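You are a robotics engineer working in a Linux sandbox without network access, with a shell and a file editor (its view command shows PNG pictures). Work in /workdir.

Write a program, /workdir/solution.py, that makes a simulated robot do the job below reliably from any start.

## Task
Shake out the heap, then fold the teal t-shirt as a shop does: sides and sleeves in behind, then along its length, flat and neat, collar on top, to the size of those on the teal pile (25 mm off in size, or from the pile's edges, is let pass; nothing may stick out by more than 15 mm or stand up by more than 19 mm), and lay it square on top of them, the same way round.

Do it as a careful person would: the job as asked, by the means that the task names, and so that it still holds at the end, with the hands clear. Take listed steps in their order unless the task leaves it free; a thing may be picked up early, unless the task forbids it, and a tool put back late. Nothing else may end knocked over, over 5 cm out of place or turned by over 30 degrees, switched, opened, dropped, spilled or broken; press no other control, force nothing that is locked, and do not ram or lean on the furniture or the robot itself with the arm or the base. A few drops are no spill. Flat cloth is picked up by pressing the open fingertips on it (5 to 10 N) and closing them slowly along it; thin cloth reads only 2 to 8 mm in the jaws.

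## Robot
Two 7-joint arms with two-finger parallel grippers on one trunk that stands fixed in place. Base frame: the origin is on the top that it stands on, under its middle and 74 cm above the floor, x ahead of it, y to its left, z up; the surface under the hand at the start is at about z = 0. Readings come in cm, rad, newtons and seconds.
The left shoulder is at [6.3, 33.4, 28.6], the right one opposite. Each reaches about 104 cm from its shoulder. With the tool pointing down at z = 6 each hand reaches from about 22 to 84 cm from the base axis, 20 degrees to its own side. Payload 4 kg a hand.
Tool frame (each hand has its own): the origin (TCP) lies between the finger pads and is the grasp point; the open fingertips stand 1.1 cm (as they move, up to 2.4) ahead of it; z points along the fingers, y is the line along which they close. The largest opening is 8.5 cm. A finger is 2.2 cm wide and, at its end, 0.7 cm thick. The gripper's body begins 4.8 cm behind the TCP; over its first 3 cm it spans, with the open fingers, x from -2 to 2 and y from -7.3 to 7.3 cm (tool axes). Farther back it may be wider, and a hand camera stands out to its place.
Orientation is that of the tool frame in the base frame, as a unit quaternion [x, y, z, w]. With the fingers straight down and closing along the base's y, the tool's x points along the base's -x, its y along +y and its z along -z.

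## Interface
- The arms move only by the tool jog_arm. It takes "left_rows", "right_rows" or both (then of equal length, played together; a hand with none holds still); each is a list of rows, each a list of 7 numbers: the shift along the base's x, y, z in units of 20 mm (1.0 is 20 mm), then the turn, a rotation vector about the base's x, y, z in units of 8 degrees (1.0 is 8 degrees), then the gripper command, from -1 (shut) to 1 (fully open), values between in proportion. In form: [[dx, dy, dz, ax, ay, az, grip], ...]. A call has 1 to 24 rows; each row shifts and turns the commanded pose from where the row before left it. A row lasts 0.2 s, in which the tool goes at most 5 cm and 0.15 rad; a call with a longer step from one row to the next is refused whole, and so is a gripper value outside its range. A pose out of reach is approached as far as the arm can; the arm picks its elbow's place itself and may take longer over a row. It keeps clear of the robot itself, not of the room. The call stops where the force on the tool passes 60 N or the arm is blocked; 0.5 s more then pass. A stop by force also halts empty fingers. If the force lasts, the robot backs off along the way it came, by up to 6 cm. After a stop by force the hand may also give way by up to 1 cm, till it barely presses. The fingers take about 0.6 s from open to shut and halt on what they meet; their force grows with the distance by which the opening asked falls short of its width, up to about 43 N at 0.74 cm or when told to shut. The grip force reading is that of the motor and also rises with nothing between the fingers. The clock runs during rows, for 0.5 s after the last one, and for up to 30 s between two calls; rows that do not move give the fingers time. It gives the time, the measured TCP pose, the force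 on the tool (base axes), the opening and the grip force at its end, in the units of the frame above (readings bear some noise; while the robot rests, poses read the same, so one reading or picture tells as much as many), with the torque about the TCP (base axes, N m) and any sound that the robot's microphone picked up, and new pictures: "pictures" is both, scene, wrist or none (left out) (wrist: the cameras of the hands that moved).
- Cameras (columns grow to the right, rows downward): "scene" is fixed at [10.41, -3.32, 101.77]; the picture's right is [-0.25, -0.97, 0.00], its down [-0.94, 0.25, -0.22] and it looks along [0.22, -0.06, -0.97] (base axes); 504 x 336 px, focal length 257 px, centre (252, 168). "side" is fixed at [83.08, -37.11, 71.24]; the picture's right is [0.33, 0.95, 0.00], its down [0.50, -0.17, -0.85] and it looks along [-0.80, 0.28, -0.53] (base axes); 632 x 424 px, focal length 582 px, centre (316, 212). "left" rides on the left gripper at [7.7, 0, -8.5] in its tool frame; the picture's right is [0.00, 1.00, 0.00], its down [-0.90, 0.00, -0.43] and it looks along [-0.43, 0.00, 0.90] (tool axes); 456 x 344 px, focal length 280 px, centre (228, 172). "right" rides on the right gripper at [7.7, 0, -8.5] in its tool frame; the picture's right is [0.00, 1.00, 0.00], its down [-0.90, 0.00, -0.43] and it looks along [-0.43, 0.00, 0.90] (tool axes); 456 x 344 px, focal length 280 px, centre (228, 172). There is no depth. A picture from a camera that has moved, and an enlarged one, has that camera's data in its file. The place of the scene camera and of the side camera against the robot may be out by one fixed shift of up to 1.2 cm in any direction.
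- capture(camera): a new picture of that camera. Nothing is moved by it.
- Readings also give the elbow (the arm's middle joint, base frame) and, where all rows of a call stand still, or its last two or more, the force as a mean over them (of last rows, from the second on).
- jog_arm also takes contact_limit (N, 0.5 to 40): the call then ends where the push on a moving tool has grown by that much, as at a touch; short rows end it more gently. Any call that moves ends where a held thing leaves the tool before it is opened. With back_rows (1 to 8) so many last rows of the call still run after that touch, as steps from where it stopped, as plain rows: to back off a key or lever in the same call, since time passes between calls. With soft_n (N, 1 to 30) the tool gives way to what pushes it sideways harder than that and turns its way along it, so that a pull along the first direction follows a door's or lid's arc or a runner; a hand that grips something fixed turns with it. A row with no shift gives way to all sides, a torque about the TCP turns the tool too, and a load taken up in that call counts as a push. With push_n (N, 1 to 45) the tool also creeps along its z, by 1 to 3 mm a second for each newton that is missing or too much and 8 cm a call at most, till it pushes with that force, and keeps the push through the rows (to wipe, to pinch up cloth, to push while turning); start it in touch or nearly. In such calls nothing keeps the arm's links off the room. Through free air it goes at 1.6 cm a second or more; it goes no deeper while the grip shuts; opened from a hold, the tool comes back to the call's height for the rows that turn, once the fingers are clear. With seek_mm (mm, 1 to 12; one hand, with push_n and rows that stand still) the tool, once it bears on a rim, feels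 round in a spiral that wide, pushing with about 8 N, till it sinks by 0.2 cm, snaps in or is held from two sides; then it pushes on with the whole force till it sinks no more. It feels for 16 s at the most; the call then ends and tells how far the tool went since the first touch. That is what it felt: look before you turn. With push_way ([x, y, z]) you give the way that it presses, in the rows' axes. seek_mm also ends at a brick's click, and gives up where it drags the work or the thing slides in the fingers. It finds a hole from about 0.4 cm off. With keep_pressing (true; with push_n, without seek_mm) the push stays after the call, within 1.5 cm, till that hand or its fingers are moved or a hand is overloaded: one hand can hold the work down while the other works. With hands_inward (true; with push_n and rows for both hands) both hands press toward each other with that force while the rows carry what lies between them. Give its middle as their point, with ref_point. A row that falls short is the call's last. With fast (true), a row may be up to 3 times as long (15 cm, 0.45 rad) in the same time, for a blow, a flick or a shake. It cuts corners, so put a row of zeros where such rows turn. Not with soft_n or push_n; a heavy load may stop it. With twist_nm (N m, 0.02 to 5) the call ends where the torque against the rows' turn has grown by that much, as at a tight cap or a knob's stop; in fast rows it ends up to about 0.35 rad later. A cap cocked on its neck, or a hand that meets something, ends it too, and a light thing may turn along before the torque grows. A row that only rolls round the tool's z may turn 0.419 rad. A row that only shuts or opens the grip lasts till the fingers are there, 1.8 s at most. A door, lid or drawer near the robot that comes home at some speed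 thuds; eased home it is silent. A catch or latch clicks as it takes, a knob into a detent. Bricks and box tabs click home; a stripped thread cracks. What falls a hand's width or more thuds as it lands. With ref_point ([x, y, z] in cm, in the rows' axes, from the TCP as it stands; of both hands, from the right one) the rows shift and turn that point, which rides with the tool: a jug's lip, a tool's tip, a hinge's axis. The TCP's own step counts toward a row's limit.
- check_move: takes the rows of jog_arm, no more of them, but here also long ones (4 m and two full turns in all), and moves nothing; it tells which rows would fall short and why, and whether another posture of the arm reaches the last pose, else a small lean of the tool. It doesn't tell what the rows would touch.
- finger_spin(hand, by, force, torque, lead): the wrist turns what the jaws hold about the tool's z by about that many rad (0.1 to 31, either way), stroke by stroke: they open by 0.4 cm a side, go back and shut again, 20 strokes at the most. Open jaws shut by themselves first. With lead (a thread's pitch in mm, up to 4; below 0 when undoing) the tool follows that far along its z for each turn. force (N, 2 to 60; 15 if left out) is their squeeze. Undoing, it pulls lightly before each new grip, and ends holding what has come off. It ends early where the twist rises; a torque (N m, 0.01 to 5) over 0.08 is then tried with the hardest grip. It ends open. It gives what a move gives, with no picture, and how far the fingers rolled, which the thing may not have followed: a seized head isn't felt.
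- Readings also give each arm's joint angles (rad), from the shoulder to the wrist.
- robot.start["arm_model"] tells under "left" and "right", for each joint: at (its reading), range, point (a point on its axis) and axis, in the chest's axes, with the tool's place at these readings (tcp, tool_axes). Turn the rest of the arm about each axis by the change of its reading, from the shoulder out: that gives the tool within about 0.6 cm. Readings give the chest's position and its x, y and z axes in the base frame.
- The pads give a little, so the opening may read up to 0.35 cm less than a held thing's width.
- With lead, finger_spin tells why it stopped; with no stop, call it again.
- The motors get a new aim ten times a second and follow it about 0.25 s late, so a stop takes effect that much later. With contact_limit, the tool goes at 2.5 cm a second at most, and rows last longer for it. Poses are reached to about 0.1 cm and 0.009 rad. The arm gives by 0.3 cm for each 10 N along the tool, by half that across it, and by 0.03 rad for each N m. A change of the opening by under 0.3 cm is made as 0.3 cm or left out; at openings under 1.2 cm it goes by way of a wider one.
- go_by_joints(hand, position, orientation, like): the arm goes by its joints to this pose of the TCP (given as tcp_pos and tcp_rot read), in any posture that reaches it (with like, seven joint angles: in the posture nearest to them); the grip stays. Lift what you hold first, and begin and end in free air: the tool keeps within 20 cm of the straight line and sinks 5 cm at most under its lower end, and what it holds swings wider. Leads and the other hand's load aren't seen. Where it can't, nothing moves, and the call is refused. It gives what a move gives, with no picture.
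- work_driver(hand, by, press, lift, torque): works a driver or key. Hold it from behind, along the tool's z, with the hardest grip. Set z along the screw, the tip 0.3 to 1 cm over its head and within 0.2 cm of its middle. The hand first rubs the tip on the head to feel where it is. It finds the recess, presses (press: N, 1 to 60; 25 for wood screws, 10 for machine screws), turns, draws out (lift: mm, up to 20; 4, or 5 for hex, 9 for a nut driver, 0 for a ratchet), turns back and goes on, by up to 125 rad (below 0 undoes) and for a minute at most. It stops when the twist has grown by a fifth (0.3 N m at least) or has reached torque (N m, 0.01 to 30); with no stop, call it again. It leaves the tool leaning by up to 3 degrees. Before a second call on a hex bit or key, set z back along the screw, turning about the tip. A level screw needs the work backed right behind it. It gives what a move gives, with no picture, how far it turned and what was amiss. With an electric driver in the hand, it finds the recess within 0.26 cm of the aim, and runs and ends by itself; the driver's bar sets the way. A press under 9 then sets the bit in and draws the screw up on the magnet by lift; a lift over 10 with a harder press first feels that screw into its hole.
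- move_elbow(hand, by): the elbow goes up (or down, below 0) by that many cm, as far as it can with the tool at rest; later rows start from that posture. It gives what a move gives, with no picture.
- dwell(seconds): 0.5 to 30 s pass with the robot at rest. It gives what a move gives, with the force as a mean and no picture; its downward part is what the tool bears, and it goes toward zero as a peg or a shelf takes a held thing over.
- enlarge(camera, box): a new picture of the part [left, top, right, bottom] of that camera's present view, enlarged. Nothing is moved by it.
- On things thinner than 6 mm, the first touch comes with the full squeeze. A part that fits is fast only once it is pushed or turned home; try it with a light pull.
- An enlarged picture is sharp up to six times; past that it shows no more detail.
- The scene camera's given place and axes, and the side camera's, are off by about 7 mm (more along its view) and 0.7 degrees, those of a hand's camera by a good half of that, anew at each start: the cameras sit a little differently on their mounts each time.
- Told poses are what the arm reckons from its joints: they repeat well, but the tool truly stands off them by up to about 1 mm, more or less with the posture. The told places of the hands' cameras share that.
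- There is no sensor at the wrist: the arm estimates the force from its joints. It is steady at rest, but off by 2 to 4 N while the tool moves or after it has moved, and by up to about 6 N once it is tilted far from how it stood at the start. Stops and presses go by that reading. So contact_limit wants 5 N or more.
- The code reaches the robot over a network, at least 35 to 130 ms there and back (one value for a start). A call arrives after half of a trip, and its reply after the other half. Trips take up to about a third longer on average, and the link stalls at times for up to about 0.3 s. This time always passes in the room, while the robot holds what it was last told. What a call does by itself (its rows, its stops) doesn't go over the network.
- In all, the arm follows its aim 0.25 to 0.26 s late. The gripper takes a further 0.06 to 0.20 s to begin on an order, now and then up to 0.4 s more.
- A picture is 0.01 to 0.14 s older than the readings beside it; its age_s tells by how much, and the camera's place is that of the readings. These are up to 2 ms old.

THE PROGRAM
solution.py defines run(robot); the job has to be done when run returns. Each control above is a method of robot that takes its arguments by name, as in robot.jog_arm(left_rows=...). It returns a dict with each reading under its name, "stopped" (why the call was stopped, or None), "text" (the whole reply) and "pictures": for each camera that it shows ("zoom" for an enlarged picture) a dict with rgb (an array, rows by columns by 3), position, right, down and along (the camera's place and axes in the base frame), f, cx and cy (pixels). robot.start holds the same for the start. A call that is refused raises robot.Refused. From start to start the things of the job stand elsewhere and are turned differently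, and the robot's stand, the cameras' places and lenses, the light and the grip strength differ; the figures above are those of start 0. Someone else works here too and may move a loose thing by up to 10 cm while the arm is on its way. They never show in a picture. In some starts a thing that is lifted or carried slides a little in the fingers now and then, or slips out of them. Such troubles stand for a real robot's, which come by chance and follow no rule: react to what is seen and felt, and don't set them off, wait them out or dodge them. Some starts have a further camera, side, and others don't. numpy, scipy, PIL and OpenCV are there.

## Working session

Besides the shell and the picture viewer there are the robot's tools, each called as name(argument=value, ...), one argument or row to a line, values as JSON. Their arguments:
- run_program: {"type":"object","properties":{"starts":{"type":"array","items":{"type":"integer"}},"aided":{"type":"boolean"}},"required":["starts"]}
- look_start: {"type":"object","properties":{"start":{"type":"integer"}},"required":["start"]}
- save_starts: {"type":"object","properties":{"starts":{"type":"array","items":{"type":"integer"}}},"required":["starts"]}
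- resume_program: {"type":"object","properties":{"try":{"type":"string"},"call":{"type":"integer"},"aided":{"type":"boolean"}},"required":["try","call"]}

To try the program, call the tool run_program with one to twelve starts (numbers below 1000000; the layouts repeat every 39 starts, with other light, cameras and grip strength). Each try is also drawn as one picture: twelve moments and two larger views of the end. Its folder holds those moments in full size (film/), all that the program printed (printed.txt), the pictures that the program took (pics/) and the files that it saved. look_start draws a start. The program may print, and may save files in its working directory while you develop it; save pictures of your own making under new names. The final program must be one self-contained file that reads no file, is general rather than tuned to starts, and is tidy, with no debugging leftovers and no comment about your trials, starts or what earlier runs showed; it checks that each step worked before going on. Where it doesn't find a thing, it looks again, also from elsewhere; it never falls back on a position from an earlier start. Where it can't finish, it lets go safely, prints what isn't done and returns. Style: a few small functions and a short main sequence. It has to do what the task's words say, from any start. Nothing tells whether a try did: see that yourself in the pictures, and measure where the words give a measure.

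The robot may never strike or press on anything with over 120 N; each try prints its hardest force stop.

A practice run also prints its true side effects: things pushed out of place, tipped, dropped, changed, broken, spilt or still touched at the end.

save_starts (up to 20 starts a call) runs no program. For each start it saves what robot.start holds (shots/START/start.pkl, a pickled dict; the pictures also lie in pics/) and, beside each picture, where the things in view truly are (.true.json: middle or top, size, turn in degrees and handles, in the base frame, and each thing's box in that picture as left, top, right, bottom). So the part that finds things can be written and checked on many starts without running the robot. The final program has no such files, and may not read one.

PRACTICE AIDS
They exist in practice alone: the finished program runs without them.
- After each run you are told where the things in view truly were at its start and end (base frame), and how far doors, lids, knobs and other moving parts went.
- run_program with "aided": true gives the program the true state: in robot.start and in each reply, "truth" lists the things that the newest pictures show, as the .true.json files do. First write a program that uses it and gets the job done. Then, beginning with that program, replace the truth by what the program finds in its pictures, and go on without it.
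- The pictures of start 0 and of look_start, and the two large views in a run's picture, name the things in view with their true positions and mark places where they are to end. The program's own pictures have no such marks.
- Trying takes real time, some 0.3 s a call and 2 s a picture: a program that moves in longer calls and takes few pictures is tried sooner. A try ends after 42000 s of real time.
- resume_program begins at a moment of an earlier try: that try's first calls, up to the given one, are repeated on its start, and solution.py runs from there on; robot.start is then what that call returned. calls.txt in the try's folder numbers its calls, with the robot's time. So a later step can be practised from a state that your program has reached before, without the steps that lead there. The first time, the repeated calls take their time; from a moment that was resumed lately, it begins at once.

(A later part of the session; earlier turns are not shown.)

```bash
cd /workdir; cat src/arms.py; cat src/dev.py; cat src/plan.py; head -c 600 src/ident.py; cat tools/build.sh
```

```text
# ---------------------------------------------------------------- moving

def grip_for(opening):
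    return opening / 4.25 - 1


def tip_ahead(opening):
    """How far the fingertips stand ahead of the TCP."""
    return 1.1 + 1.3 * np.sqrt(1 - (opening / 8.5) ** 2)


def change(start, end):
    """The shift and the turn from one (place, orientation) to another, in the units of a row."""
    return np.r_[(end[0] - start[0]) / 2, (end[1] * start[1].inv()).as_rotvec(degrees=True) / 8]


def part_way(start, end, share):
    turn = Rotation.from_rotvec(share * (end[1] * start[1].inv()).as_rotvec())
    return start[0] + share * (end[0] - start[0]), turn * start[1], end[2]


class Arms:
    """The two arms. A leg of a move maps hands to (place, orientation or camera heading, grip); what is left out stays."""

    def __init__(self, robot):
        self.robot, self.state, self.laden = robot, robot.start, set()
        self.grip = {hand: 1.0 for hand in HANDS}
        self.wish = {hand: self.rot(hand) for hand in HANDS}

    def pos(self, hand):
        return np.array(self.state[hand + "_tcp_pos"], float)

    def rot(self, hand):
        return Rotation.from_quat(self.state[hand + "_tcp_rot"])

    def tips(self, hand):
        return self.pos(hand) + self.rot(hand).apply([0, 0, tip_ahead(0)])

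    def width(self, hand):
        return self.state[hand + "_width"]

    def go(self, hand, p, rot):
        self.wish[hand], rot = rot, aim(hand, p, rot)
        self.state = self.robot.go_by_joints(hand=hand, position=[float(c) for c in p], orientation=rot.as_quat().tolist(),
                                             like=posture(hand, p, rot).tolist())

    def jog(self, rows, may_stop=False, **options):
        self.state = self.robot.jog_arm(**{hand + "_rows": np.array(r, float).tolist() for hand, r in rows.items()}, **options)
        self.grip.update({hand: r[-1][6] for hand, r in rows.items()})
        shut = {hand for hand in self.laden if self.grip[hand] == -1}
        self.laden = {hand for hand in shut if self.width(hand) > EMPTY}
        require(self.laden == shut, "the cloth slipped from the fingers")
        require(may_stop or not self.state["stopped"], self.state["stopped"])

    def path(self, hands, legs, step):
        """The hands' poses and grips from where they are through the legs, a row apart."""
        path = [{hand: (self.pos(hand), self.rot(hand), self.grip[hand]) for hand in hands}]
        for leg in legs:
            start, end = path[-1], {}
            for hand in hands:
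                given = leg.get(hand, ())
                p, self.wish[hand], grip = given + (start[hand][0], self.wish[hand], start[hand][2])[len(given):]
                end[hand] = (np.asarray(p, float), aim(hand, p, self.wish[hand]), grip)
            sizes = [np.linalg.norm(change(start[hand], end[hand]).reshape(2, 3), axis=1) * [2 / step, 1] for hand in hands]
            count = max(1, int(np.ceil(np.max(sizes))))
            path += [{hand: part_way(start[hand], end[hand], k / count) for hand in hands} for k in range(1, count + 1)]
        return path

    def move(self, *legs, step=4.5, misses=0):
        """Go through the legs; where a call ends early, go on from there."""
        hands = [hand for hand in HANDS if any(hand in leg for leg in legs)]
        path = self.path(hands, legs, step)
        for first in range(0, len(path) - 1, 24):
            part = path[first:first + 25]
            self.jog({hand: [[*change(a[hand], b[hand]), b[hand][2]] for a, b in zip(part, part[1:])] for hand in hands})
            off = [max(np.linalg.norm(self.pos(hand) - poses[hand][0]) for hand in hands) for poses in part]
            if off[-1] > 1.2 + misses / 2:
                note("SHORT", off=off[-1], at=np.argmin(off), of=len(part) - 1, text=self.state["text"])
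                require(misses < 4, "a hand does not get to its place")
                return self.move(*path[first + np.argmin(off[:-1]) + 1:], step=step, misses=misses + 1)

    def set_grip(self, hands, grip):
        self.jog({hand: [[0] * 6 + [grip]] for hand in hands}, may_stop=True)

    def squeeze(self, hands):
        """Shut anew where the fingers have halted on the cloth's bulk."""
        for opening in (0.5, 1.0, 0.5):
            weak = [hand for hand in hands if self.state[hand + "_grasp_force"] < 16]
            if weak:
                self.jog({hand: [[0] * 6 + [grip] for grip in (grip_for(opening), -1)] for hand in weak}, may_stop=True)

    def feel_height(self, hand, p):
        """The height of what lies under p, by touch."""
        self.move({hand: (at_height(p, 14), 0, -1)})
        self.jog({hand: [[0, 0, -0.25, 0, 0, 0, -1]] * 24}, may_stop=True, contact_limit=6)
        height = self.tips(hand)[2]
        self.move({hand: (at_height(p, 20),)})
        return height

    def picture(self, hand):
        return self.robot.capture(camera=hand)["pictures"][hand]

    def look(self, hand, eye, target, top=(1.0, 0.0, 0.0), grip=1.0):
        self.move({hand: (*view_pose(eye, target, top), grip)})
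        return self.picture(hand)

    def search(self, hand, eyes, find):
        """Look down from one place after the other until find sees its thing in the picture."""
        for eye in eyes:
            try:
                return find(self.look(hand, eye, at_height(eye) - [2, 0, 0], grip=-1))
            except Trouble:
                if eye is eyes[-1]:
                    raise

    def pinch(self, targets, opening, level, creep):
        """Press the open fingertips on the cloth at each hand's (place, orientation) and draw them together.

        With a unit vector for creep, the finger on that side stays where it is.
        """
        above, poses = (by_tips({hand: (at_height(p, level + tip_ahead(opening) + z), rot) for hand, (p, rot) in targets.items()}, ROLL)
                        for z in (4.0, -2.0))
        self.move({hand: (*pose, grip_for(opening)) for hand, pose in above.items()})
        self.move(poses, step=2.5)
        gaps = np.r_[np.linspace(opening, 0.75, 1 + int((opening - 0.75) / 0.8)), 0]
        while len(gaps) > 1:
            rows = [[*creep * (before - gap) / 4, 0, 0, 0, grip_for(gap)] for before, gap in zip(gaps, gaps[1:])]
            self.jog(dict.fromkeys(targets, rows), may_stop=True, push_n=7, push_way=[0, 0, -1])
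            gaps = gaps[1:][gaps[1:] < max(map(self.width, targets)) + 0.4] if self.state["stopped"] else []
        self.squeeze(targets)

    def take(self, targets, least=(), inward=STILL, opening=5.0, level=0.3, creep=STILL):
        """Pinch, and again a little farther in where the jaws hold less than least gives for that hand."""
        for wanted in (dict(least), dict(least), {}):
            self.pinch(targets, opening, level, creep)
            note("took", widths=[100 * self.width(hand) for hand in HANDS], forces=[self.state[hand + "_grasp_force"] for hand in HANDS])
            self.laden |= {hand for hand in targets if self.width(hand) > wanted.get(hand, EMPTY)}
            targets = {hand: (p + inward, rot) for hand, (p, rot) in targets.items() if hand not in self.laden}
            if not targets:
                return
            opening += 1.0
            self.set_grip(targets, grip_for(opening))
            self.move({hand: (self.pos(hand) + 5 * UP,) for hand in targets})
        raise Trouble("the fingers do not get hold of the cloth")

    def scoop(self, edges, heading, opening, bite, least, level=0.3):
        """Take the cloth's edge at each hand's place and give the places of the fingertips.

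        One finger stands on the cloth, bite from the edge toward heading, and the other sweeps the edge up to it.
        """
        into, rot = way(heading), pitched(heading, heading + 90, 8)
        targets = {hand: (p + (bite - opening / 2) * into, rot) for hand, p in edges.items()}
        self.move(by_tips({hand: (p + 13 * UP, rot) for hand, (p, rot) in targets.items()}, ROLL))
        self.take(targets, dict.fromkeys(edges, least), 0.5 * into, opening, level, into)
        return {hand: at_height(self.tips(hand)) for hand in edges}

    def release(self, hands):
        self.set_grip(hands, grip_for(3.5))
        self.move(*[{hand: (self.pos(hand) + shift,) for hand in hands} for shift in (6 * UP, [6.4, 0, 16])], step=2.5)

    def lay_edge(self, both, place, sweep, opening):
        """Let go of a held edge at place and stroke it out flat along sweep; both gives the leg for a place."""
        self.set_grip(HANDS, grip_for(opening))
        self.move(both(place + sweep), both(place + sweep + 6 * UP), step=2.5)

    def shake(self, hands):
        self.jog({hand: [[0, 0, dz, 0, 0, 0, -1] for dz in (-3.5, 0, 3.5, 0)] for hand in hands}, fast=True)

    def stretch(self):
        """Draw the right hand away until the cloth between the hands is taut; gives its y with the cloth just slack."""
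        self.jog({"right": [[0, -0.5, 0, 0, 0, 0, -1]] * 9}, may_stop=True, contact_limit=5)
        return self.pos("right")[1] + 1.0


# ================================================================ development only
import sys, time, pickle
V = SimpleNamespace()
def L(*a):
    with open("log.txt", "a") as f: print(*a, file=f)
def fmt(x):
    if isinstance(x, SimpleNamespace): return "{" + " ".join(f"{k}={fmt(v)}" for k, v in vars(x).items()) + "}"
    try: return str(np.round(np.asarray(x, float), 2 if np.ndim(x) == 0 else 1).tolist())
    except Exception: return str(x)
def note(tag, **k):
    L("##", tag, " ".join(f"{a}={fmt(b)}" for a, b in k.items()))
    if tag == "pile":
        L("## true", [(t["centre"], t["yaw"]) for t in SPY.piles or []])
class Spy:
    def __init__(s, robot):
        s.r = robot; s.start = robot.start; s.Refused = robot.Refused; s.n = 0; s.t0 = time.time(); s.truth = None; s.piles = None; s.tag = None; s.last = robot.start
    def __getattr__(s, name):
        def call(**k):
            fr, st = sys._getframe(1), []
            while fr and fr.f_code.co_name not in ("run", "do_job"):
                st.append(fr.f_code.co_name); fr = fr.f_back
            st = [x for x in st[::-1] if x not in ("jog", "picture", "search", "shake_out", "fold_first_side", "<listcomp>")]
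            r = getattr(s.r, name)(**k); s.n += 1
            T = r.get("truth") or []
            for t in T:
                if t["name"] == "teal t-shirt": s.truth = t
            P = [t for t in T if t["name"].startswith("folded")]
            if P: s.piles = P
            if name in ("capture", "enlarge"):
                tag = (s.tag or "-".join(st[:2])) + "_" + k["camera"]
                pic = r["pictures"]["zoom" if name == "enlarge" else k["camera"]]
                t = s.truth
                L(f"{s.n} PIC {tag}", *([t["own_corners"], "neck", t["neck"], "open", t["lies_open"], "top", t["top_z"], "box", t["corners"]] if t else []))
            else:
                s.last = r
                L(f"{s.n} {'/'.join(st)} t={r['t']} real={time.time()-s.t0:.0f}", *[f"| {r[h+'_tcp_pos']} F{r[h+'_force']} w{r[h+'_width']}/{r[h+'_grasp_force']}" for h in HANDS], "STOP " + r["stopped"] if r.get("stopped") else "")
            return r
        return call
def peek(tag, cams=("scene", "side")):
    old, SPY.tag = SPY.tag, tag
    for c in cams:
        try: SPY.capture(camera=c)
        except SPY.Refused: pass
    SPY.tag = old
def tag(t): SPY.tag = t
def soft(ok, text):
    if not ok:
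        L("SOFT", text); print("soft:", text)
        if V.strict: raise Trouble(text)
def low_view(arms, pile):
    m = pile.middle
    arms.move({"right": ([m[0] + 2, m[1] - 44, 26], tool([0, 0.5, -1], [0, -1, 0]))})
    SPY.tag = "low"; arms.look("right", [m[0] + 2, m[1] - 46, 11], [m[0], m[1], 2], [0, 0, -1]); SPY.tag = None
    arms.move({"right": ([42, -25, 35], -20, 1)})
def run(robot):
    global SPY
    SPY = Spy(robot); sid = ident(robot)
    vars(V).update(DEFAULT); vars(V).update(PLAN.get(sid, {})); L("start", sid, vars(V))
    do_job(SPY)
DEFAULT = dict(half=0.2, taper=2.6, wider=0.0, narrow=3.8, side_open=4.6, side_bite=3.3, side_z=2.3, short=0.8, sweep=5.0, side_let=4.0, lean=25,
               hem_in=2.7, hem_open=4.0, hem_bite=3.2, hem_at=0.5, delta=1.5,
               fold_in=3.3, fold_open=6.0, fold_bite=4.0, start=17.0, left=1.0, put_z=2.0,
               lump=2.4, pats=3, pat_z=0.9, pat_open=4.5, rounds=3, redo_until=0, retry_until=200, strict=0)
F8, FS = dict(fold_open=7.0, fold_bite=4.0, fold_in=2.8), dict(fold_open=5.0, fold_bite=3.4, fold_in=2.8)
PLAN = {10: {}, 22: dict(narrow=3.0, taper=2.0, delta=0.8), 27: dict(narrow=4.6, taper=3.2, pat_open=2.5), 3: dict(side_z=3.0, delta=2.2, **F8),
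        26: dict(pat_open=2.5, **FS), 11: dict(narrow=3.0, side_bite=2.8, side_open=4.0, pat_z=0.6), 14: dict(delta=0.8, pat_open=6.5, **FS),
        19: dict(side_z=3.0, narrow=4.6, pat_open=2.5, pat_z=0.6), 2: dict(wider=0.6, put_z=2.6), 33: dict(wider=0.6, narrow=4.6, taper=3.2, **F8),
        18: dict(side_z=1.8, delta=2.2, pat_open=6.5), 35: dict(wider=0.6, side_let=3.2, sweep=4.0, **FS)}
TAB = {0: [45.85, 3.22, 42.8, -45.82], 1: [43.41, 15.15, 43.07, -16.12], 2: [36.86, 39.98, 37.59, 1.73], 3: [43.07, 33.29, 36.89, -7.21], 4: [43.82, 13.88, 49.22, -23.18], 5: [49.42, 37.08, 45.38, -7.46], 6: [42.96, 43.7, 45.31, -8.19], 7: [41.95, 18.85, 43.34, -15.34], 8: [45.74, 4.85, 39.75, -23.18], 9: [54.08, 5.15, 47.2, -26.95], 10: [54.32, 1.07, 42.46, -49.26], 11: [45.81, -3.98, 42.53, -46.04], 12: [43.65, 14.51, 43.44, -15.19], 13: [54.33, -2.36, 51.03, -52.29], 14: [45.88, -2.32, 44.43, -46.37], 15: [39.38, 23.8, 37.31, -4.86], 16: [40.93, 20.89, 48.79, -24.1], 17: [42.51, 17.5, 48.9,cd /workdir; cat src/core.py src/arms.py src/main.py src/dev.py src/ident.py src/plan.py > solution.py
```

```bash
cd /workdir; cat src/main.py
```

```text
# ---------------------------------------------------------------- looking round

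def survey(arms, pile):
    return Relief([arms.look("left", at_height(pile.middle, 50) + [dx, 0, 0], pile.middle + [dx / 3 - 6, 0, 0]) for dx in (-4, 8)], pile)


def measure_pile(arms, pile):
    """Note where the pile stands now, with its size, its level and its print; gives the picture taken of it."""
    pic = arms.look("left", at_height(pile.middle, 58) + [2, 0, 0], pile.middle - [6, 0, 0])
    vars(pile).update(vars(box_round(Plan(pic, pile.top - 0.7).keep_pile())))
    pile.hem_y = pile.middle[1] - 23 - np.clip(pile.middle[1] - 37, 0, 2)
    relief = survey(arms, pile)
    pile.level, pile.print = np.median(relief.z[np.hypot(relief.u, relief.v) < 12]), relief.print_pose()
    note("pile", pile=pile)
    return pic


def find_pile(arms):
    """The pile; top is its height by touch, far the table's far end and hem_y a free line beside it."""
    arms.go("right", [45, -50, 45], 0)
    arms.go("left", [44, 12, 48], -20)
    pile = arms.search("left", ([38, 26, 70], [46, 8, 70], [34, 44, 70], [50, 26, 70]), lambda pic: box_round(Plan(pic, 3.0).keep_pile()))
    pile.top = arms.feel_height("left", pile.middle)
    pile.far = table_end(Plan(measure_pile(arms, pile), 0.0), pile.middle[1] - 32.5)
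    note("far", far=pile.far)
    return pile


def see_shirt(pic, pile, z=0.5):
    plan, pile_seen = Plan(pic, z), SimpleNamespace(**vars(pile))
    pile_seen.middle = pile.middle + (pile.middle - at_height(plan.eye)) * 0.5 * pile.top / (plan.eye[2] - pile.top)
    return plan.keep(~plan.inside(pile_seen, 1.5))


def overview(arms, pile):
    y = pile.hem_y - 33
    arms.move({"left": ([42, pile.middle[1] + 6, 38], -50, 1), "right": ([44, min(y, -25), 38], 0, -1)})
    plan = arms.search("right", ([39, y, 73], [48, y - 20, 66], [32, y + 12, 66]), lambda pic: see_shirt(pic, pile))
    arms.go("right", [46, -40, 36], -20)
    return plan


def find_tip(arms, pile, middle, leftward):
    """A place just inside the end of cloth that sticks out farthest, by preference leftward, and the way that it points."""
    eye = np.array([max(middle[0], 34), middle[1], 55])
    plan = see_shirt(arms.look("right", eye, at_height(middle) - [3, 0, 0], at_height(eye) - [6, -33, 0]), pile, 1.0)
    middle, rim = plan.xyz[plan.cloth].mean(0), plan.rim()
    reach = np.linalg.norm(rim - middle + [0, leftward, 0], axis=1) * (rim[:, 0] < pile.far - 1)
    tip = rim[np.linalg.norm(rim - rim[reach.argmax()], axis=1) < 1.5].mean(0)
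    out = unit(tip - middle)
    return tip - 2.8 * out, bearing(out)


def find_collar(plan, shoulders=((3.5, -13), (3.5, 13)), near=None):
    """The middle of the collar's points, the way to the hem and the way to the far side."""
    origin, heading, score = plan.fit([shoulders[0], *COLLAR, shoulders[1]], range(63, 115, 3), near)
    note("collar", neck=origin + 2.2 * way(heading), heading=heading, score=score, yellow=area(plan.yellow))
    require(score > 0.55, "the collar does not lie open")
    return origin, way(heading), way(heading - 90)


# ---------------------------------------------------------------- shaking out

def level_hand(heading):
    return tool(way(heading), -UP)


def facing(hand, p, heading):
    """Of heading and its opposite, the one that puts the camera on the side away from the arm's base."""
    outward = bearing(np.subtract(p, [6, 33 * SIDE[hand], 0]))
    return outward + (heading - outward + 90) % 180 - 90


def lift_heap(arms, pile, leftward):
    """Lift the shirt by a tip with the right hand and shake it."""
    plan = overview(arms, pile)
    arms.go("left", [58, 40, 27], level_hand(-100))
    p, heading = find_tip(arms, pile, plan.xyz[plan.cloth].mean(0), leftward)
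    arms.take({"right": (p, facing("right", p, heading))}, inward=-1.5 * way(heading))
    arms.move({"right": (at_height(p, 20),)}, {"right": ([44, -8, 60], 30)}, {"right": ([45, -8, 99], 30)})
    arms.shake(["right"])


def catch_lowest(arms):
    """Take the hanging cloth's lowest tip with the left hand; gives the hanging length."""
    holder, ahead = arms.pos("right"), way(-88)
    for _ in range(3):
        arms.move({"left": ([59, 16, 27], level_hand(-115), 1)})
        first = lowest_ray(arms.picture("left"), holder)
        require(np.linalg.norm(holder - sum(first)) > 40, "the shirt does not hang out")
        arms.move({"left": (sum(first) - 17 * ahead + 1.8 * UP, level_hand(-88))})
        tip = meeting_point([first, lowest_ray(arms.picture("left"), holder)])
        note("tip", first=sum(first), tip=tip, length=np.linalg.norm(holder - tip))
        if np.linalg.norm(tip - sum(first)) < 14:
            arms.move({"left": (tip - 9 * ahead + 2 * UP,)}, {"left": (tip + 0.5 * ahead + 2 * UP,)}, step=3)
            arms.set_grip(["left"], -1)
            arms.squeeze(["left"])
            if arms.width("left") > EMPTY:
                arms.laden.add("left")
                return np.linalg.norm(holder - tip)
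            arms.move({"left": (tip - 15 * ahead, level_hand(-88), 1)})
    raise Trouble("the lowest tip was not caught")


def lay_diagonal(arms, pile, length):
    """Shake the shirt between both hands, lay it down toward the robot and free the right hand."""
    x0, left = min(55, pile.far - 10), pile.hem_y - 1
    x1, right = max(22, x0 - 30), left - min(68, length - 7)

    def both(x, z):
        return {"left": ([x, left, z], 70), "right": ([x, right, z], 0)}

    arms.move({"right": ([44, (right - 8) / 2, 80], 10), "left": ([46, left, 42], tool([0.4, -0.8, -1], way(80)))}, both(x0, 54))
    arms.shake(HANDS)
    arms.move(both(x0 - 1, 44), both(x1, 13))
    arms.set_grip(["right"], 0.2)
    arms.move({"right": ([x1 + 6, right + 4, 30], -10, 1)})
    require(length > 57, "the shirt was not held across its diagonal")
    return see_shirt(arms.look("right", [x0 - 3, right + 26, 54], [x0 - 9, right + 26, 0]), pile)


def along_y(left, right, camera=-90, rise=0.0):
    """Legs for two hands that hold a line of the shirt across the robot."""
    return lambda x, z: {"left": ([x, left, z + rise], camera), "right": ([x, right, z], -90)}


def take_shoulder(arms, pile, plan):
    """With the hem's corner in the left hand, take the shoulder on the same side and lift both."""
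    origin, heading, score = plan.fit(SLEEVE, range(90, 181, 3))
    corner = origin + LENGTH * way(heading) + HALF_HEM * way(heading - 90)
    note("diagonal", neck=origin + 2.2 * way(heading), heading=heading, score=score, yellow=area(plan.yellow), off=corner - at_height(arms.pos("left")))
    require(score > 0.55 and np.linalg.norm(corner - at_height(arms.pos("left"))) < 28, "no sleeve lies open")
    p, left = origin + 8.8 * way(heading) + 21 * way(heading - 90), pile.hem_y - 1
    arms.take({"right": (p, heading - 180)})
    arms.move({"right": (p + [-3, -6, 18], heading - 190), "left": ([33, left, 26], 70)}, along_y(left, left - 54, 70, 1.5)(44, 59))
    return along_y(left, arms.stretch(), 70, 1.5)


def draw_over_edge(arms, pile, both):
    """Shake the shirt by the held line and draw it over the table's far edge, so that it lies flat with that line near the robot."""
    x = np.clip(max(pile.far - 52, pile.hem_y + 2), 15, 22)
    arms.move(both(46, 58))
    arms.shake(HANDS)
    arms.move(both(pile.far + 8, 54), both(pile.far + 9, 27), both(pile.far - 11, 20), both(x + 3, 7), both(x, 3.5))
    arms.release(HANDS)
    return overview(arms, pile)


def take_far_line(arms, pile, plan, half, taper=0.0):
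    """Pinch the flat shirt at the shoulder, half from its middle, and at the hem, nearer to it by taper, and lift that line."""
    origin, u, far = find_collar(plan, ((4.3, -15), (3.5, 13)))
    side = plan.edge(plan.edge(origin + 30 * u + 5 * far, u) - 8 * u, far)
    half = min(half, pile.far - 4 - max(origin[0], side[0] - HALF_HEM))
    on_line = side - (HALF_HEM + 0.3 - half + 0.9 * taper) * far
    shoulder = origin + (0.42 * half) * u + half * far
    u = unit(on_line - shoulder)
    hem = plan.edge(on_line - 8 * u, u) - 2.5 * u
    note("line", side=side, shoulder=shoulder, hem=hem, length=np.linalg.norm(hem - shoulder), area=area(plan.cloth))
    require(50 < np.linalg.norm(hem - shoulder) < 63, "the shirt does not lie flat")
    arms.take({"left": (hem, bearing(-u)), "right": (shoulder, bearing(-u))}, {"left": 0.265 if half < 18 else 0.21}, -1.5 * u)
    length, left = (arms.pos("left") - arms.pos("right")) @ u, pile.hem_y - 2.5
    slack = along_y(left, left - length + 1)
    arms.move(slack((shoulder[0] + hem[0]) / 2 - 6, 20), slack(48, 57))
    return along_y(left, left - length - 2)


def shake_out(arms, pile, leftward):
    """Make the heap into a shirt that lies flat, front up, with its collar to the right."""
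    lift_heap(arms, pile, leftward)
    plan = lay_diagonal(arms, pile, catch_lowest(arms))
    plan = draw_over_edge(arms, pile, take_shoulder(arms, pile, plan))
    if area(plan.yellow) < 20:
        plan = draw_over_edge(arms, pile, take_far_line(arms, pile, plan, 20.2))
    require(area(plan.yellow) > 20, "the shirt does not lie front up")
    return plan


# ---------------------------------------------------------------- folding

def fold_first_side(arms, pile, plan):
    """Lift the shirt by its first crease and lay it on its front, which leaves that side and its sleeve folded in."""
    return draw_over_edge(arms, pile, take_far_line(arms, pile, plan, pile.width / 2 + V.half, V.taper))


def sleeve_end(plan, pile, origin, u, far):
    """The edge of the far sleeve beside its tip, or as far out as a finger can stand on the table."""
    cloth = plan.xyz[plan.cloth]
    cloth = cloth[(cloth[:, 0] < pile.far - 2.5 - V.side_open + V.side_bite) & ((cloth - origin) @ u < 34)]
    along, out = (cloth - origin) @ u, (cloth - origin) @ far
    tip = along[out > out.max() - 1.5]
    return origin + min(tip.min() + 2.5, tip.mean()) * u + (out.max() - 0.4) * far


def fold_second_side(arms, pile, plan):
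    """Fold the far side and its sleeve in, a little more at the hem, which is to lie hidden."""
    origin, u, far = find_collar(plan, ((4.3, -15), (3.0, 12)))
    near = [plan.edge(origin + d * u, -far) for d in (9, 59)]
    corner = plan.edge(plan.edge(origin + 40 * u + 14 * far, u) - 2.6 * u, far)
    edges = {"right": sleeve_end(plan, pile, origin, u, far), "left": corner}
    note("half", near=[(n - origin) @ far for n in near], edges=[[(p - origin) @ u, (p - origin) @ far] for p in edges.values()])
    soft(abs((origin - near[0]) @ far - pile.width / 2) < 2.7 and abs((corner - near[1]) @ far - HALF_HEM - pile.width / 2) < 4.5,
         "the first side is not folded in")
    heading = bearing(near[1] - near[0]) - 90
    far = way(heading)
    tips = arms.scoop(edges, heading + 180, V.side_open, V.side_bite, 0.13)
    beyond = {hand: (p - near[0]) @ far - pile.width - V.wider + V.narrow * ((p - origin) @ u - 6) / 59 for hand, p in tips.items()}

    def both(share, shift=STILL):
        leg = {}
        for hand, p in tips.items():
            r = beyond[hand] - V.short * share
            z = 0.8 + (V.side_z - 0.8) * share + 0.8 * max(r, 4) * np.sin(np.pi * share)
            leg[hand] = (p + (r * np.cos(np.pi * share) - beyond[hand]) * far + z * UP + shift, pitched(heading, heading - 90, (V.lean + 8) * share - 8))
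        return by_tips(leg, ROLL)

    arms.move(*[both(k / 6) for k in range(1, 7)], step=3.5)
    arms.lay_edge(lambda shift: both(1, shift), STILL, -V.sweep * far, V.side_let)
    plan = overview(arms, pile)
    strip = box_round(plan)
    note("strip", box=strip, sides=[[((plan.xyz[plan.cloth] - near[0]) @ far)[abs((plan.xyz[plan.cloth] - origin) @ u - d) < 1].min(initial=99), ((plan.xyz[plan.cloth] - near[0]) @ far)[abs((plan.xyz[plan.cloth] - origin) @ u - d) < 1].max(initial=-99)] for d in (8, 20, 34, 48, 62)])
    soft(abs(strip.width - pile.width) < 3 and abs(strip.length - LENGTH) < 4, "the second side is not folded in")
    return plan


def take_corners(arms, plan, middle, u, far_hand, side_in, **scoop):
    """Take the end that lies from middle along u, side_in from its corners; gives the middle between the hands and half their span."""
    end, edges = plan.edge(middle, u), {}
    for hand in HANDS:
        out = way(bearing(u) - 90) * (1 if hand == far_hand else -1)
        side = plan.edge(end - 4.5 * u + 6 * out, out)
        edges[hand] = plan.edge(side - 2.5 * out - 3 * u, u) + (2.5 - side_in) * out
    spare = max(0, 19 - np.linalg.norm(np.subtract(*edges.values()))) / 2 * unit(np.subtract(*edges.values()))
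    note("corners", edges=list(edges.values()))
    tips = list(arms.scoop({hand: p + SIDE[hand] * spare for hand, p in edges.items()}, bearing(-u), **scoop).values())
    return np.mean(tips, 0), np.linalg.norm(np.subtract(*tips)) / 2


def fold_length(arms, pile, plan):
    """Take the strip's hem, draw the strip along the table and lay the hem on the shoulders; gives where it then lies."""
    origin, u, far = find_collar(plan)
    high, low = (np.mean([plan.edge(origin + d * u + 6 * far * (s > 0), s * far) for s in (1, -1)], 0) for d in (8, 62))
    middle, half = take_corners(arms, plan, low, unit(low - high), "right", V.hem_in, opening=V.hem_open, bite=V.hem_bite, least=0.19, level=0.6)
    x, y = min(42, pile.far - 17), min(pile.middle[1] - 52, -22)

    def both(p, heading=-90, pitch=0):
        return by_tips({hand: (p - SIDE[hand] * (half + 0.3) * way(heading + 90),
                               pitched(heading, heading + 90, max(pitch, -10) if hand == "left" else pitch)) for hand in HANDS})

    arms.move(both([x, middle[1] + 4, 12.5]), both([x + 1, y + 46, 29.5], pitch=-15))
    arms.move(both([x, y + 35, 27.5], -93), both([x - 1, y + 26, 23.5], -95), both([x - 1, y + 18, 18.5], -95), step=3.5)
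    origin = find_collar(see_shirt(arms.picture("right"), pile, 0.2), ((3.0, -12), (3.0, 12)), np.array([x - 3, y - 2, 0]))[0]
    u = unit([x + 2.5, y + 46, 0] - origin)
    last = origin + (2 * pile.length - LENGTH + V.hem_at + V.hem_bite) * u + V.delta * way(bearing(u) + 90) + 2.5 * UP
    arms.move(both(last + 4 * u + 7 * UP, bearing(-u), -8), both(last, bearing(-u), -25), step=3)
    arms.lay_edge(lambda p: both(p, bearing(-u), -25), last, -5 * u, 4.0)
    return origin + pile.length / 2 * u, u


def check_packet(arms, pile, middle, u):
    """The folded shirt's rectangle on the table, with its heading from the collar to the fold, and its plan."""
    arms.move({"right": ([46, -48, 24], 0, 1), "left": ([38, middle[1], 24], 0, 1)})
    plan = see_shirt(arms.look("left", at_height(middle, 50) + [2, 0, 0], middle - [4, 0, 0]), pile, 1.3)
    box = box_round(plan)
    box.heading = bearing(way(box.heading) * np.sign(way(box.heading) @ u))
    note("packet", box=box)
    soft(abs(box.length - pile.length) < 2.3 and abs(box.width - pile.width) < 2.4, "the folded shirt is not of the pile's size")
    return box, plan


# ---------------------------------------------------------------- laying it on the pile

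def lay_on_pile(arms, pile, box, plan):
    """Lift the folded shirt by the corners of its fold, turn its front to the robot and lay it on the pile, collar first."""
    with suppress(Trouble):
        measure_pile(arms, pile)
    u, e, bite, turn = way(box.heading), way(pile.heading), V.fold_bite, box.heading - 180
    arms.move({"left": (at_height(box.middle + 17 * u, 24) + [12, 0, 0], 0, 1)})
    middle, half = take_corners(arms, plan, box.middle, u, "left", V.fold_in, opening=V.fold_open, bite=bite, least=0.44, level=1.1)
    hang, lifted = pile.top + box.length + 2.5 - bite, middle - 12 * u
    start = pile.middle - V.start * e + V.left * way(pile.heading + 90)
    last = pile.middle + (box.length / 2 + 1.6 - bite) * e + (pile.top + V.put_z) * UP

    def both(p, heading=pile.heading, pitch=-25):
        return by_tips({hand: (p + SIDE[hand] * (half + 0.2) * way(heading + 90), pitched(heading, heading + 90, pitch)) for hand in HANDS},
                       PITCH if p[2] < 20 else None)

    arms.move(both(middle - u + 12 * UP, turn, 0), both(middle - 7 * u + 26 * UP, turn, 0), step=3)
    arms.move(*[both(lifted + (start - lifted) * [share ** 2, share, 0] + (hang + 4.5) * UP, turn + (pile.heading - turn) * turned, -25 * share ** 2)
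                for share, turned in ((0, 0.25), (0.25, 0.5), (0.5, 0.75), (0.75, 1), (0.95, 1), (1, 1))], step=3.5)
    peek("over", ("scene",))
    arms.move(*[both(start + ahead * e + (hang - down) * UP) for ahead, down in ((2, 0), (7.5, 6.5), (15.5, 13.5))],
              both(last - 9 * e + 9.5 * UP), both(last - 3 * e + 3 * UP), both(last), step=2.8)
    peek("put", ("left",))
    arms.lay_edge(both, last, 5 * e, 4.5)
    arms.move(both(at_height(last - 4 * e, 24)))
    arms.move({"right": ([42, -25, 35], 10, 1), "left": ([42, pile.middle[1] + 4, 35], 0, 1)})


def pat(arms, pile, relief, cells):
    """Press these cells down with the left hand's fingertips, which stand along the nearest edge."""
    legs = []
    for across, _, cell in sorted((abs(relief.u[c]) > 11, relief.u[c] + 3 * relief.v[c], c) for c in cells):
        p = at_height(relief.xyz[cell], pile.top + V.pat_z)
        legs += [{"left": (*by_tips({"left": (p + z * UP, pile.heading if across else pile.heading - 90)}, ROLL)["left"], grip_for(V.pat_open))} for z in (7, 0, 0, 7)]
    arms.move({"left": (legs[0]["left"][0] + 6 * UP, *legs[0]["left"][1:])}, *legs, step=3.5)
    arms.move({"left": (arms.pos("left") + 12 * UP,)})


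def pat_flat(arms, pile):
    """Pat down what stands up; gives the last look at the pile."""
    tag("end")
    relief = survey(arms, pile)
    for k in range(V.pats):
        cells = relief.lumps(pile)
        note("lumps", lumps=[[relief.u[c], relief.v[c], relief.z[c]] for c in cells], faults=faults(relief, pile))
        if cells:
            pat(arms, pile, relief, cells)
            tag(f"pat{k}")
            relief = survey(arms, pile)
    tag(None)
    return relief


def faults(relief, pile):
    """The measures of the laid shirt that are off by more than is let pass."""
    shirt, (shift, _, turn) = relief.shirt_on(pile), relief.print_pose() - pile.print
    rows = abs(relief.u[:, 0] - 1.5) < pile.length / 2 - 5
    left, right = (np.where(shirt, s * relief.v, 0)[rows].max(1) - pile.width / 2 for s in (1, -1))
    end = np.where(shirt, relief.u, 0)[:, abs(relief.v[0]) < pile.width / 2 - 4].max(0) - pile.length / 2
    bulge = max((edge - np.polyval(np.polyfit(range(len(edge)), edge, 1), range(len(edge)))).max() for edge in (left, right, end))
    measures = {"collar": (shift + 0.7, 2.2), "fold": (end.max() - 0.9, 2.2), "length": (end.max() - shift - 2.2, 2.2),
                "left side": (left.max(), 2.3), "right side": (right.max(), 2.3), "width": ((left + right).max() - 0.3, 2.3),
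                "turn": (turn, 6), "outline": (bulge, 1.4), "height": (relief.z[ndimage.binary_erosion(shirt, iterations=2)].max(initial=0) - pile.level, 3.6)}
    note("measures", **{k.replace(" ", "_"): v[0] for k, v in measures.items()})
    return [name for name, (off, most) in measures.items() if abs(off) > most]


# ---------------------------------------------------------------- starting over

def put_down(arms, pile):
    """Free both hands. One that holds the shirt lays it on the table, the held place leftmost; says whether one did."""
    holder = min(arms.laden, default=None)
    for hand in HANDS:
        if hand != holder:
            arms.set_grip([hand], 1)
            arms.move({hand: (at_height(arms.pos(hand), max(arms.pos(hand)[2], 24)),)})
            arms.go(hand, [38, 62 * SIDE[hand], 42], 0)
    if holder:
        x = min(46, pile.far - 15)
        places = (at_height(arms.pos(holder), 45), [x, -8, 80], [x, -24, 80], [x, -24, 45], [x - 17, -8, 5])
        arms.move({holder: (places[0],)}, *[{holder: (p, 0)} for p in places[1:]])
        arms.release([holder])
        put_down(arms, pile)
    return bool(holder)


def take_off_pile(arms, pile):
    """Pinch what lies on the pile, if anything does, near its far left corner."""
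    relief = survey(arms, pile)
    raised = ndimage.binary_erosion(relief.cloth & (relief.z > pile.level + 0.7), iterations=10)
    if raised.any():
        cell = np.unravel_index(np.argmax(np.where(raised, relief.u + relief.v, -np.inf)), raised.shape)
        arms.move({"left": (at_height(relief.xyz[cell], 22), pile.heading)})
        arms.take({"left": (relief.xyz[cell], pile.heading)}, inward=-way(pile.heading), opening=6.0, level=relief.z[cell])


def start_over(arms, pile):
    """Get the shirt back on the table; gives how far leftward to look for the tip to lift it by."""
    held = put_down(arms, pile)
    take_off_pile(arms, pile)
    held = bool(arms.laden) and put_down(arms, pile) or held
    with suppress(Trouble):
        measure_pile(arms, pile)
    return 8 if held else -8


# ---------------------------------------------------------------- the job

def do_job(robot):
    arms, pile = Arms(robot), None
    for _ in range(V.rounds):
        try:
            leftward = start_over(arms, pile) if pile else 0
            pile = pile or find_pile(arms)
            plan = shake_out(arms, pile, leftward)
            plan = fold_first_side(arms, pile, plan)
            plan = fold_second_side(arms, pile, plan)
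            packet = check_packet(arms, pile, *fold_length(arms, pile, plan))
            lay_on_pile(arms, pile, *packet)
            amiss = ", ".join(faults(pat_flat(arms, pile), pile))
            note("result", amiss=amiss)
            low_view(arms, pile)
            if not amiss or arms.state["t"] > V.redo_until:
                break
        except (Trouble, robot.Refused) as trouble:
            amiss = str(trouble)
            L("TROUBLE", amiss); print("trouble:", amiss); peek("trouble")
            if arms.state["t"] > V.retry_until:
                break
    with suppress(Trouble, robot.Refused):
        put_down(arms, pile)
    print(f"Not done: {amiss}" if amiss else "The shirt lies folded on the pile.")
```

```bash
cd /workdir; ls runs | tail -30; ls runs/019* | head -30; cat tools/rp.py; cat tools/nth.py; cat tools/fake.py
```

```text
017_start23
017_start25
017_start30
017_start6
017_start7
017_start8
018_start0
018_start12
018_start13
018_start19
018_start2
018_start21
018_start23
018_start25
018_start30
018_start6
018_start7
018_start8
019_start41
019_start42
019_start49
019_start50
019_start53
019_start57
019_start58
019_start61
019_start65
019_start66
019_start72
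019_start74
runs/019_start41:
calls.txt
film
film.png
log.txt
pics
printed.txt
solution.py

runs/019_start42:
calls.txt
film
film.png
log.txt
pics
printed.txt
solution.py

runs/019_start49:
calls.txt
film
film.png
log.txt
pics
printed.txt
solution.py

runs/019_start50:
calls.txt
film
import sys,glob,os,re,json; sys.path.insert(0,os.path.dirname(__file__))
from common import *
def pics(run,sid):
    d=f'/workdir/runs/{int(run):03d}_start{sid}'
    files=sorted(f for f in glob.glob(d+'/pics/*.png') if not os.path.basename(f).startswith('000'))
    files.sort(key=lambda f:int(os.path.basename(f).split('_')[0]))
    lines=[l for l in open(d+'/log.txt') if ' PIC ' in l]
    out=[]
    for f,l in zip(files,lines):
        m=re.match(r'(\d+) PIC (\S+) ?(.*)',l.strip()); t=None
        if m.group(3):
            mm=re.match(r'(\[\[.*?\]\]) neck (\[.*?\]) open (\S+) top (\S+) box (\[\[.*\]\])',m.group(3))
            if mm: t=dict(own_corners=json.loads(mm.group(1)),neck=json.loads(mm.group(2)),open=float(mm.group(3)),top=float(mm.group(4)),box=json.loads(mm.group(5)))
        out.append((m.group(2),f,t))
    return out
def sids(run): return sorted(int(f.split('start')[-1]) for f in glob.glob(f'/workdir/runs/{int(run):03d}_start*'))
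if __name__=='__main__':
    # rp.py out ncol scale mode run sids(,|all) tagregex
    out,n,sc,mode,run,ss,pat=sys.argv[1],int(sys.argv[2]),float(sys.argv[3]),sys.argv[4],sys.argv[5],sys.argv[6],sys.argv[7]
    ims=[]
    for sid in (sids(run) if ss=='all' else ss.split(',')):
        for tag,f,t in pics(run,sid):
            if not re.search(pat,tag): continue
            c=load(f); pts=(t['own_corners']+[t['neck']]) if t else []
            if mode=='ortho':
                res=0.25/sc; im=ortho(c,0,85,-75,35,res); uv=[((35-p[1])/res,(85-p[0])/res) for p in pts]; im=grid(im,85,35,res)
            else:
                k=sc*456/c['rgb'].shape[1]
                im=np.ascontiguousarray(cv2.resize(c['rgb'],None,fx=k,fy=k,interpolation=cv2.INTER_AREA if k<1 else cv2.INTER_CUBIC)); uv=[project(c,p)*k for p in pts]
            for i,p in enumerate(uv):
                if np.abs(p).max()<3000: cv2.circle(im,(int(p[0]),int(p[1])),2,[(255,0,0),(255,128,0),(255,0,255),(80,80,255),(255,255,255)][i],-1)
            cv2.putText(im,f"{sid} {tag} top={t['top'] if t else ''}",(3,14),0,0.45,(255,255,0),1)
            ims.append(im)
    save(out,tile(ims,n))
# nth.py out ncol scale run sids tagregex index [crop l,t,r,b]
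import sys,os,re; sys.path.insert(0,os.path.dirname(__file__))
from rp import *
out,n,sc,run,ss,pat,idx=sys.argv[1],int(sys.argv[2]),float(sys.argv[3]),sys.argv[4],sys.argv[5],sys.argv[6],int(sys.argv[7])
crop=list(map(float,sys.argv[8].split(','))) if len(sys.argv)>8 else (0,0,1,1)
ims=[]
for sid in (sids(run) if ss=='all' else ss.split(',')):
    L=[p for p in pics(run,sid) if re.search(pat,p[0])]
    if not L or idx>=len(L): continue
    tag,f,t=L[idx]; c=load(f); k=sc*456/c['rgb'].shape[1]
    im=np.ascontiguousarray(cv2.resize(c['rgb'],None,fx=k,fy=k,interpolation=cv2.INTER_AREA if k<1 else cv2.INTER_CUBIC))
    for i,p in enumerate(project(c,p)*k for p in ((t['own_corners']+[t['neck']]) if t else [])):
        if np.abs(p).max()<3000: cv2.circle(im,(int(p[0]),int(p[1])),2,[(255,0,0),(255,128,0),(255,0,255),(80,80,255),(255,255,255)][i],-1)
    h,w=im.shape[:2]; im=np.ascontiguousarray(im[int(crop[1]*h):int(crop[3]*h),int(crop[0]*w):int(crop[2]*w)])
    cv2.putText(im,f"{sid} {tag[-22:]} top={t['top'] if t else ''}",(3,14),0,0.45,(255,255,0),1); ims.append(im)
save(out,tile(ims,n))
"""kinematic dry run with schematic pictures: checks that code runs, poses have margin and arms keep apart"""
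import sys,pickle,numpy as np,os,json,glob,cv2
sys.path.insert(0,'/workdir/tools'); from common import project
from scipy.spatial.transform import Rotation as Rot
os.makedirs('/tmp/dry',exist_ok=True)
src=open('/workdir/solution.py').read()
LIM = np.array([3.05, 2.19, 3.05, 2.53, 3.05, 2.04, 3.05])
def layout(sid):
    T={'p':dict(centre={8:[50,37],25:[42.4,35]}.get(sid),yaw=88)}
    for f in glob.glob(f'/workdir/shots/{sid}/pics/*.true.json'):
        for t in json.load(open(f))['things']:
            if t['name']=='teal t-shirt': T['s']=t
            elif t['name'].startswith('folded') and t['centre'][2]>2: T['p']=t
    return T
def balls(h,p,R):
    q=G['posture'](h,p,R); s=G['SIDE'][h]; M=R.as_matrix(); p=np.array(p); S=np.array([6,33*s,28.57]); az=-s*q[0]
    E=S+42.08*np.array([np.sin(q[1])*np.cos(az),np.sin(q[1])*np.sin(az),np.cos(q[1])]); W=p-30.95*M[:,2]
    o=[(a+(b-a)*t,r) for a,b,r in ((S*[1,1,0],S,4.6),(S,E,5.5),(E,W,4.8),(W,p-8*M[:,2],4.6)) for t in np.linspace(0,1,10)]
    o+=[(p+M@[7.7,0,-9.5],3),(p,1.5),(p+M@[0,4.5,-6],2.5),(p+M@[0,-4.5,-6],2.5)]
    return np.array([x[0] for x in o]),np.array([x[1] for x in o])
def stack():
    fr,st=sys._getframe(1),[]
    while fr: st.append(fr.f_code.co_name); fr=fr.f_back
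    return st
TOP=[(2,-9.7),(0,-7.7),(1.7,-4.5),(2.2,0),(1.7,4.5),(0,7.7),(2,9.7)]
HALF=[(6.8,20.8),(17.3,36),(29.8,29.6),(28.4,24.3),(67.5,22.7)]
MIR=lambda l:[(u,-v) for u,v in l[::-1]]
STAGES=('lay_diagonal','draw_over_edge','fold_second_side','fold_length','lay_on_pile')
class R:
    dry=1
    class Refused(Exception): pass
    def __init__(s,sid):
        s.start=pickle.load(open(f'/workdir/shots/{sid}/start.pkl','rb')); s.s=dict(s.start); s.t=0; s.bad={}; T=layout(sid)
        s.p=np.array(T['p']['centre'][:2]); s.yaw=T['p']['yaw']-90; s.far=57+5*np.ceil((s.p[0]-37.5)/5)
        s.heap=np.array(T['s']['centre'][:2]); s.tip=np.array(T['s']['own_corners'][2][:2]); s.rel={}; s.stage='heap'; s.drags=0; s.O=None
    def out(s): s.s=dict(s.s,t=round(s.t,1),text='',stopped=None); return s.s
    def flag(s,k,v,info):
        st=[x for x in stack() if x not in('flag','chk','jog_arm','call','jog','move','go_by_joints')]; i=max(i for i,x in enumerate(st) if x in('do_job','test_job')); k=('/'.join(st[:i][::-1][:3]),k)
        if k not in s.bad or v<s.bad[k][0]: s.bad[k]=(round(float(v),2),info)
    def chk(s):
        B={}
        for h in ('left','right'):
            p,R=s.s[h+'_tcp_pos'],Rot.from_quat(s.s[h+'_tcp_rot']); q=G['posture'](h,p,R); m=min((LIM-abs(q)).min(),q[3]-0.3); s.s[h+'_joint angles']=q.tolist()
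            if s.t>7 and not m>0.03: s.flag('lim '+h,m if m==m else -9,(np.round(p).tolist(),np.round(q,1).tolist()))
            if s.t>7 and q[1]<-0.25 and s.s[h+'_width']==0.4 and 'overview' not in stack(): s.flag('q2 '+h,q[1],np.round(p).tolist())
            B[h]=balls(h,p,R); c,r=B[h]; g=(np.hypot(c[:,0],c[:,1])-r-np.where(c[:,2]<8,7,3)).min()
            if s.t>7 and g<3: s.flag('pole '+h,g,np.round(p).tolist())
            g=(np.linalg.norm(c[30:,None]-c[:10],axis=2)-r[30:,None]-r[:10]).min()
            if g<3: s.flag('base '+h,g,np.round(p).tolist())
            g=(c[30:41,2]-r[30:41]).min()
            if g<1: s.flag('table '+h,g,np.round(p).tolist())
        g=(np.linalg.norm(B['left'][0][:,None]-B['right'][0],axis=2)-B['left'][1][:,None]-B['right'][1]); ij=np.unravel_index(g.argmin(),g.shape); g=g.min()
        if g<3 and s.t>7: s.flag('arms',g,[np.round(s.s[h+'_tcp_pos']).tolist() for h in B]+[int(i) for i in ij])
    def go_by_joints(s,hand,position,orientation,like=None):
        s.s=dict(s.s); s.s[hand+'_tcp_pos']=position; s.s[hand+'_tcp_rot']=orientation; s.t+=4; s.chk(); return s.out()
    def jog_arm(s,**k):
        s.s=dict(s.s); n=max(len(k.get(h+'_rows') or []) for h in ('left','right')); assert 0<n<=24
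        if 'contact_limit' in k: n=n*5//9
        for i in range(n):
            for h in ('left','right'):
                rows=k.get(h+'_rows')
                if not rows: continue
                r=np.array(rows[i]); f=3 if k.get('fast') else 1
                assert np.linalg.norm(r[:3])*2<=5*f and np.radians(np.linalg.norm(r[3:6])*8)<=0.15*f and -1<=r[6]<=1,r
                s.s[h+'_tcp_pos']=(np.array(s.s[h+'_tcp_pos'])+2*r[:3]).round(3).tolist()
                s.s[h+'_tcp_rot']=(Rot.from_rotvec(np.radians(8*r[3:6]))*Rot.from_quat(s.s[h+'_tcp_rot'])).as_quat().tolist()
                if s.s[h+'_width']<=0.4 and r[6]>-0.9 and 'set_grip' in stack():
                    st=stack(); p=np.array(s.s[h+'_tcp_pos'][:2])
                    if 'put_down' in st and 'release' in st: s.stage='heap'; s.heap=p+[12,-12]; s.tip=p; s.drags=0
                    for name in STAGES:
                        if name in st: s.stage=name; s.rel[h]=p; s.drags+=(name=='draw_over_edge' and h=='right'); break
                s.s[h+'_width']=max(0.4,(r[6]+1)*4.25); s.s[h+'_grasp_force']=30
            s.chk()
        s.t+=0.5+0.2*n; return s.out()
    def capture(s,camera):
        if camera not in('left','right'): return dict(s.out(),pictures={camera:None})
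        R_=Rot.from_quat(s.s[camera+'_tcp_rot']); p=np.array(s.s[camera+'_tcp_pos'])
        c=dict(position=p+R_.apply([7.7,0,-8.5]),right=R_.apply([0,1,0]),down=R_.apply([-0.9023,0,-0.4311]),along=R_.apply([-0.4311,0,0.9023]),f=280,cx=228,cy=172)
        im=np.full((344,456,3),(70,55,30),np.uint8); way=G['way']; TEAL=(40,125,130); YEL=(220,190,70)
        def poly(P,col):
            P=np.array(P,float); P=np.concatenate([a+(b-a)*np.linspace(0,1,20)[:,None] for a,b in zip(P,np.roll(P,-1,0))]); P=P[(P-c['position'])@c['along']>2]
            if len(P)>2: cv2.fillPoly(im,[np.int32(np.clip(project(c,P),-4000,4000)*8-4)],col,shift=3)
        def shirt(O,h,out,z,up=0):
            f=lambda l:[np.minimum(np.r_[O[:2],z]+u*way(h)+v*way(h+90),[s.far+1,99,99]) for u,v in l]
            poly(f(out),TEAL)
            if up: poly(f([(24,-8),(28.5,-8),(28.5,8),(24,8)]),YEL)
        poly([(-10,s.p[1]-97,0),(s.far,s.p[1]-97,0),(s.far,s.p[1]+25,0),(-10,s.p[1]+25,0)],(190,190,180))
        shirt(s.p-18.6*way(s.yaw)[:2],s.yaw,TOP+[(4,14.3),(37.2,14.3),(37.2,-14.3),(4,-14.3)],3.9,1)
        L=np.array(s.s['right_tcp_pos']); st=stack(); rect=lambda l:TOP+[(4,13.5),(l,13.6-l*0.028),(l,-13.6+l*0.028),(4,-13.5)]
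        if 'catch_lowest' in st: poly([L,L+[9,0,-40],L+[6,0,-62],L+[4,3,-71],L+[-8,0,-55],L+[-7,0,-30]],TEAL)
        elif s.stage=='heap':
            a=G['bearing'](s.tip-s.heap); poly([np.r_[s.tip,0]]+[np.r_[s.heap,0]+11*way(a+t) for t in range(30,340,20)],TEAL)
        elif s.stage=='lay_diagonal': shirt(s.rel['right']+[19,9],137,TOP+HALF+MIR(HALF),0.3)
        elif s.stage=='draw_over_edge' and s.drags<3: shirt(s.rel['right']+[19,-8.8],91,TOP+[(6.8,21),(67.5,22.7)]+MIR(HALF),0.3,s.drags==2)
        elif s.stage=='draw_over_edge': s.O=s.rel['right']+[13,-6]; shirt(s.O,90,TOP+[(4,13.5),(67.5,11.8)]+MIR(HALF),0.3)
        elif s.stage=='fold_second_side' and 'overview' in st: shirt(s.O,90,rect(67.5),0.3)
        elif s.stage=='fold_second_side': s.O=L[:2]+[-15.5,-20.5]; shirt(s.O,82,rect(36),0.3)
        elif s.stage=='fold_length': shirt(s.O,82,rect(36.5),1.3)
        else: shirt(s.p-18.3*way(s.yaw)[:2],s.yaw,rect(36.5),6,1)
        return dict(s.out(),pictures={camera:dict(c,rgb=im)})
    def dwell(s,seconds): s.t+=seconds; return s.out()
def patch(G,r):
    old=G['Relief'].__init__
    def init(s,pics,pile):
        C=G['CELL']; way=G['way']
        s.u,s.v=np.meshgrid(np.arange(-24,24,C),np.arange(-20,20,C),indexing='ij')
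        s.xyz=pile.middle+s.u[...,None]*way(pile.heading)+s.v[...,None]*way(pile.heading+90)
        s.cloth=(abs(s.u)<18.3)&(abs(s.v)<14.2); s.yellow=(abs(s.u-8)<2.2)&(abs(s.v)<8); s.z=np.where(s.cloth,3.9,0.)
        if r.stage=='lay_on_pile':
            s.z+=2*s.cloth
            for u,v in ((-16,-12),(-16,12),(-15,0),(-10.5,-12.5),(-10.5,12.5),(-10.5,0),(10.5,12.5),(10.5,-12.5),(17,12.5),(17,-12.5),(17,0)): s.z+=0.8*(np.hypot(s.u-u,s.v-v)<0.5)
    G['Relief'].__init__=init
    if os.environ.get('PLAN'): G['DEFAULT'].update(eval(os.environ['PLAN']))
os.chdir('/tmp/dry')
for sid in map(int,sys.argv[1:]):
    open('log.txt','w'); G={}; exec(src,G); r=R(sid); patch(G,r); G['run'](r); print('start',sid,'time',round(r.t),r.stage)
    for k,v in r.bad.items(): print('   ',k,v)
```

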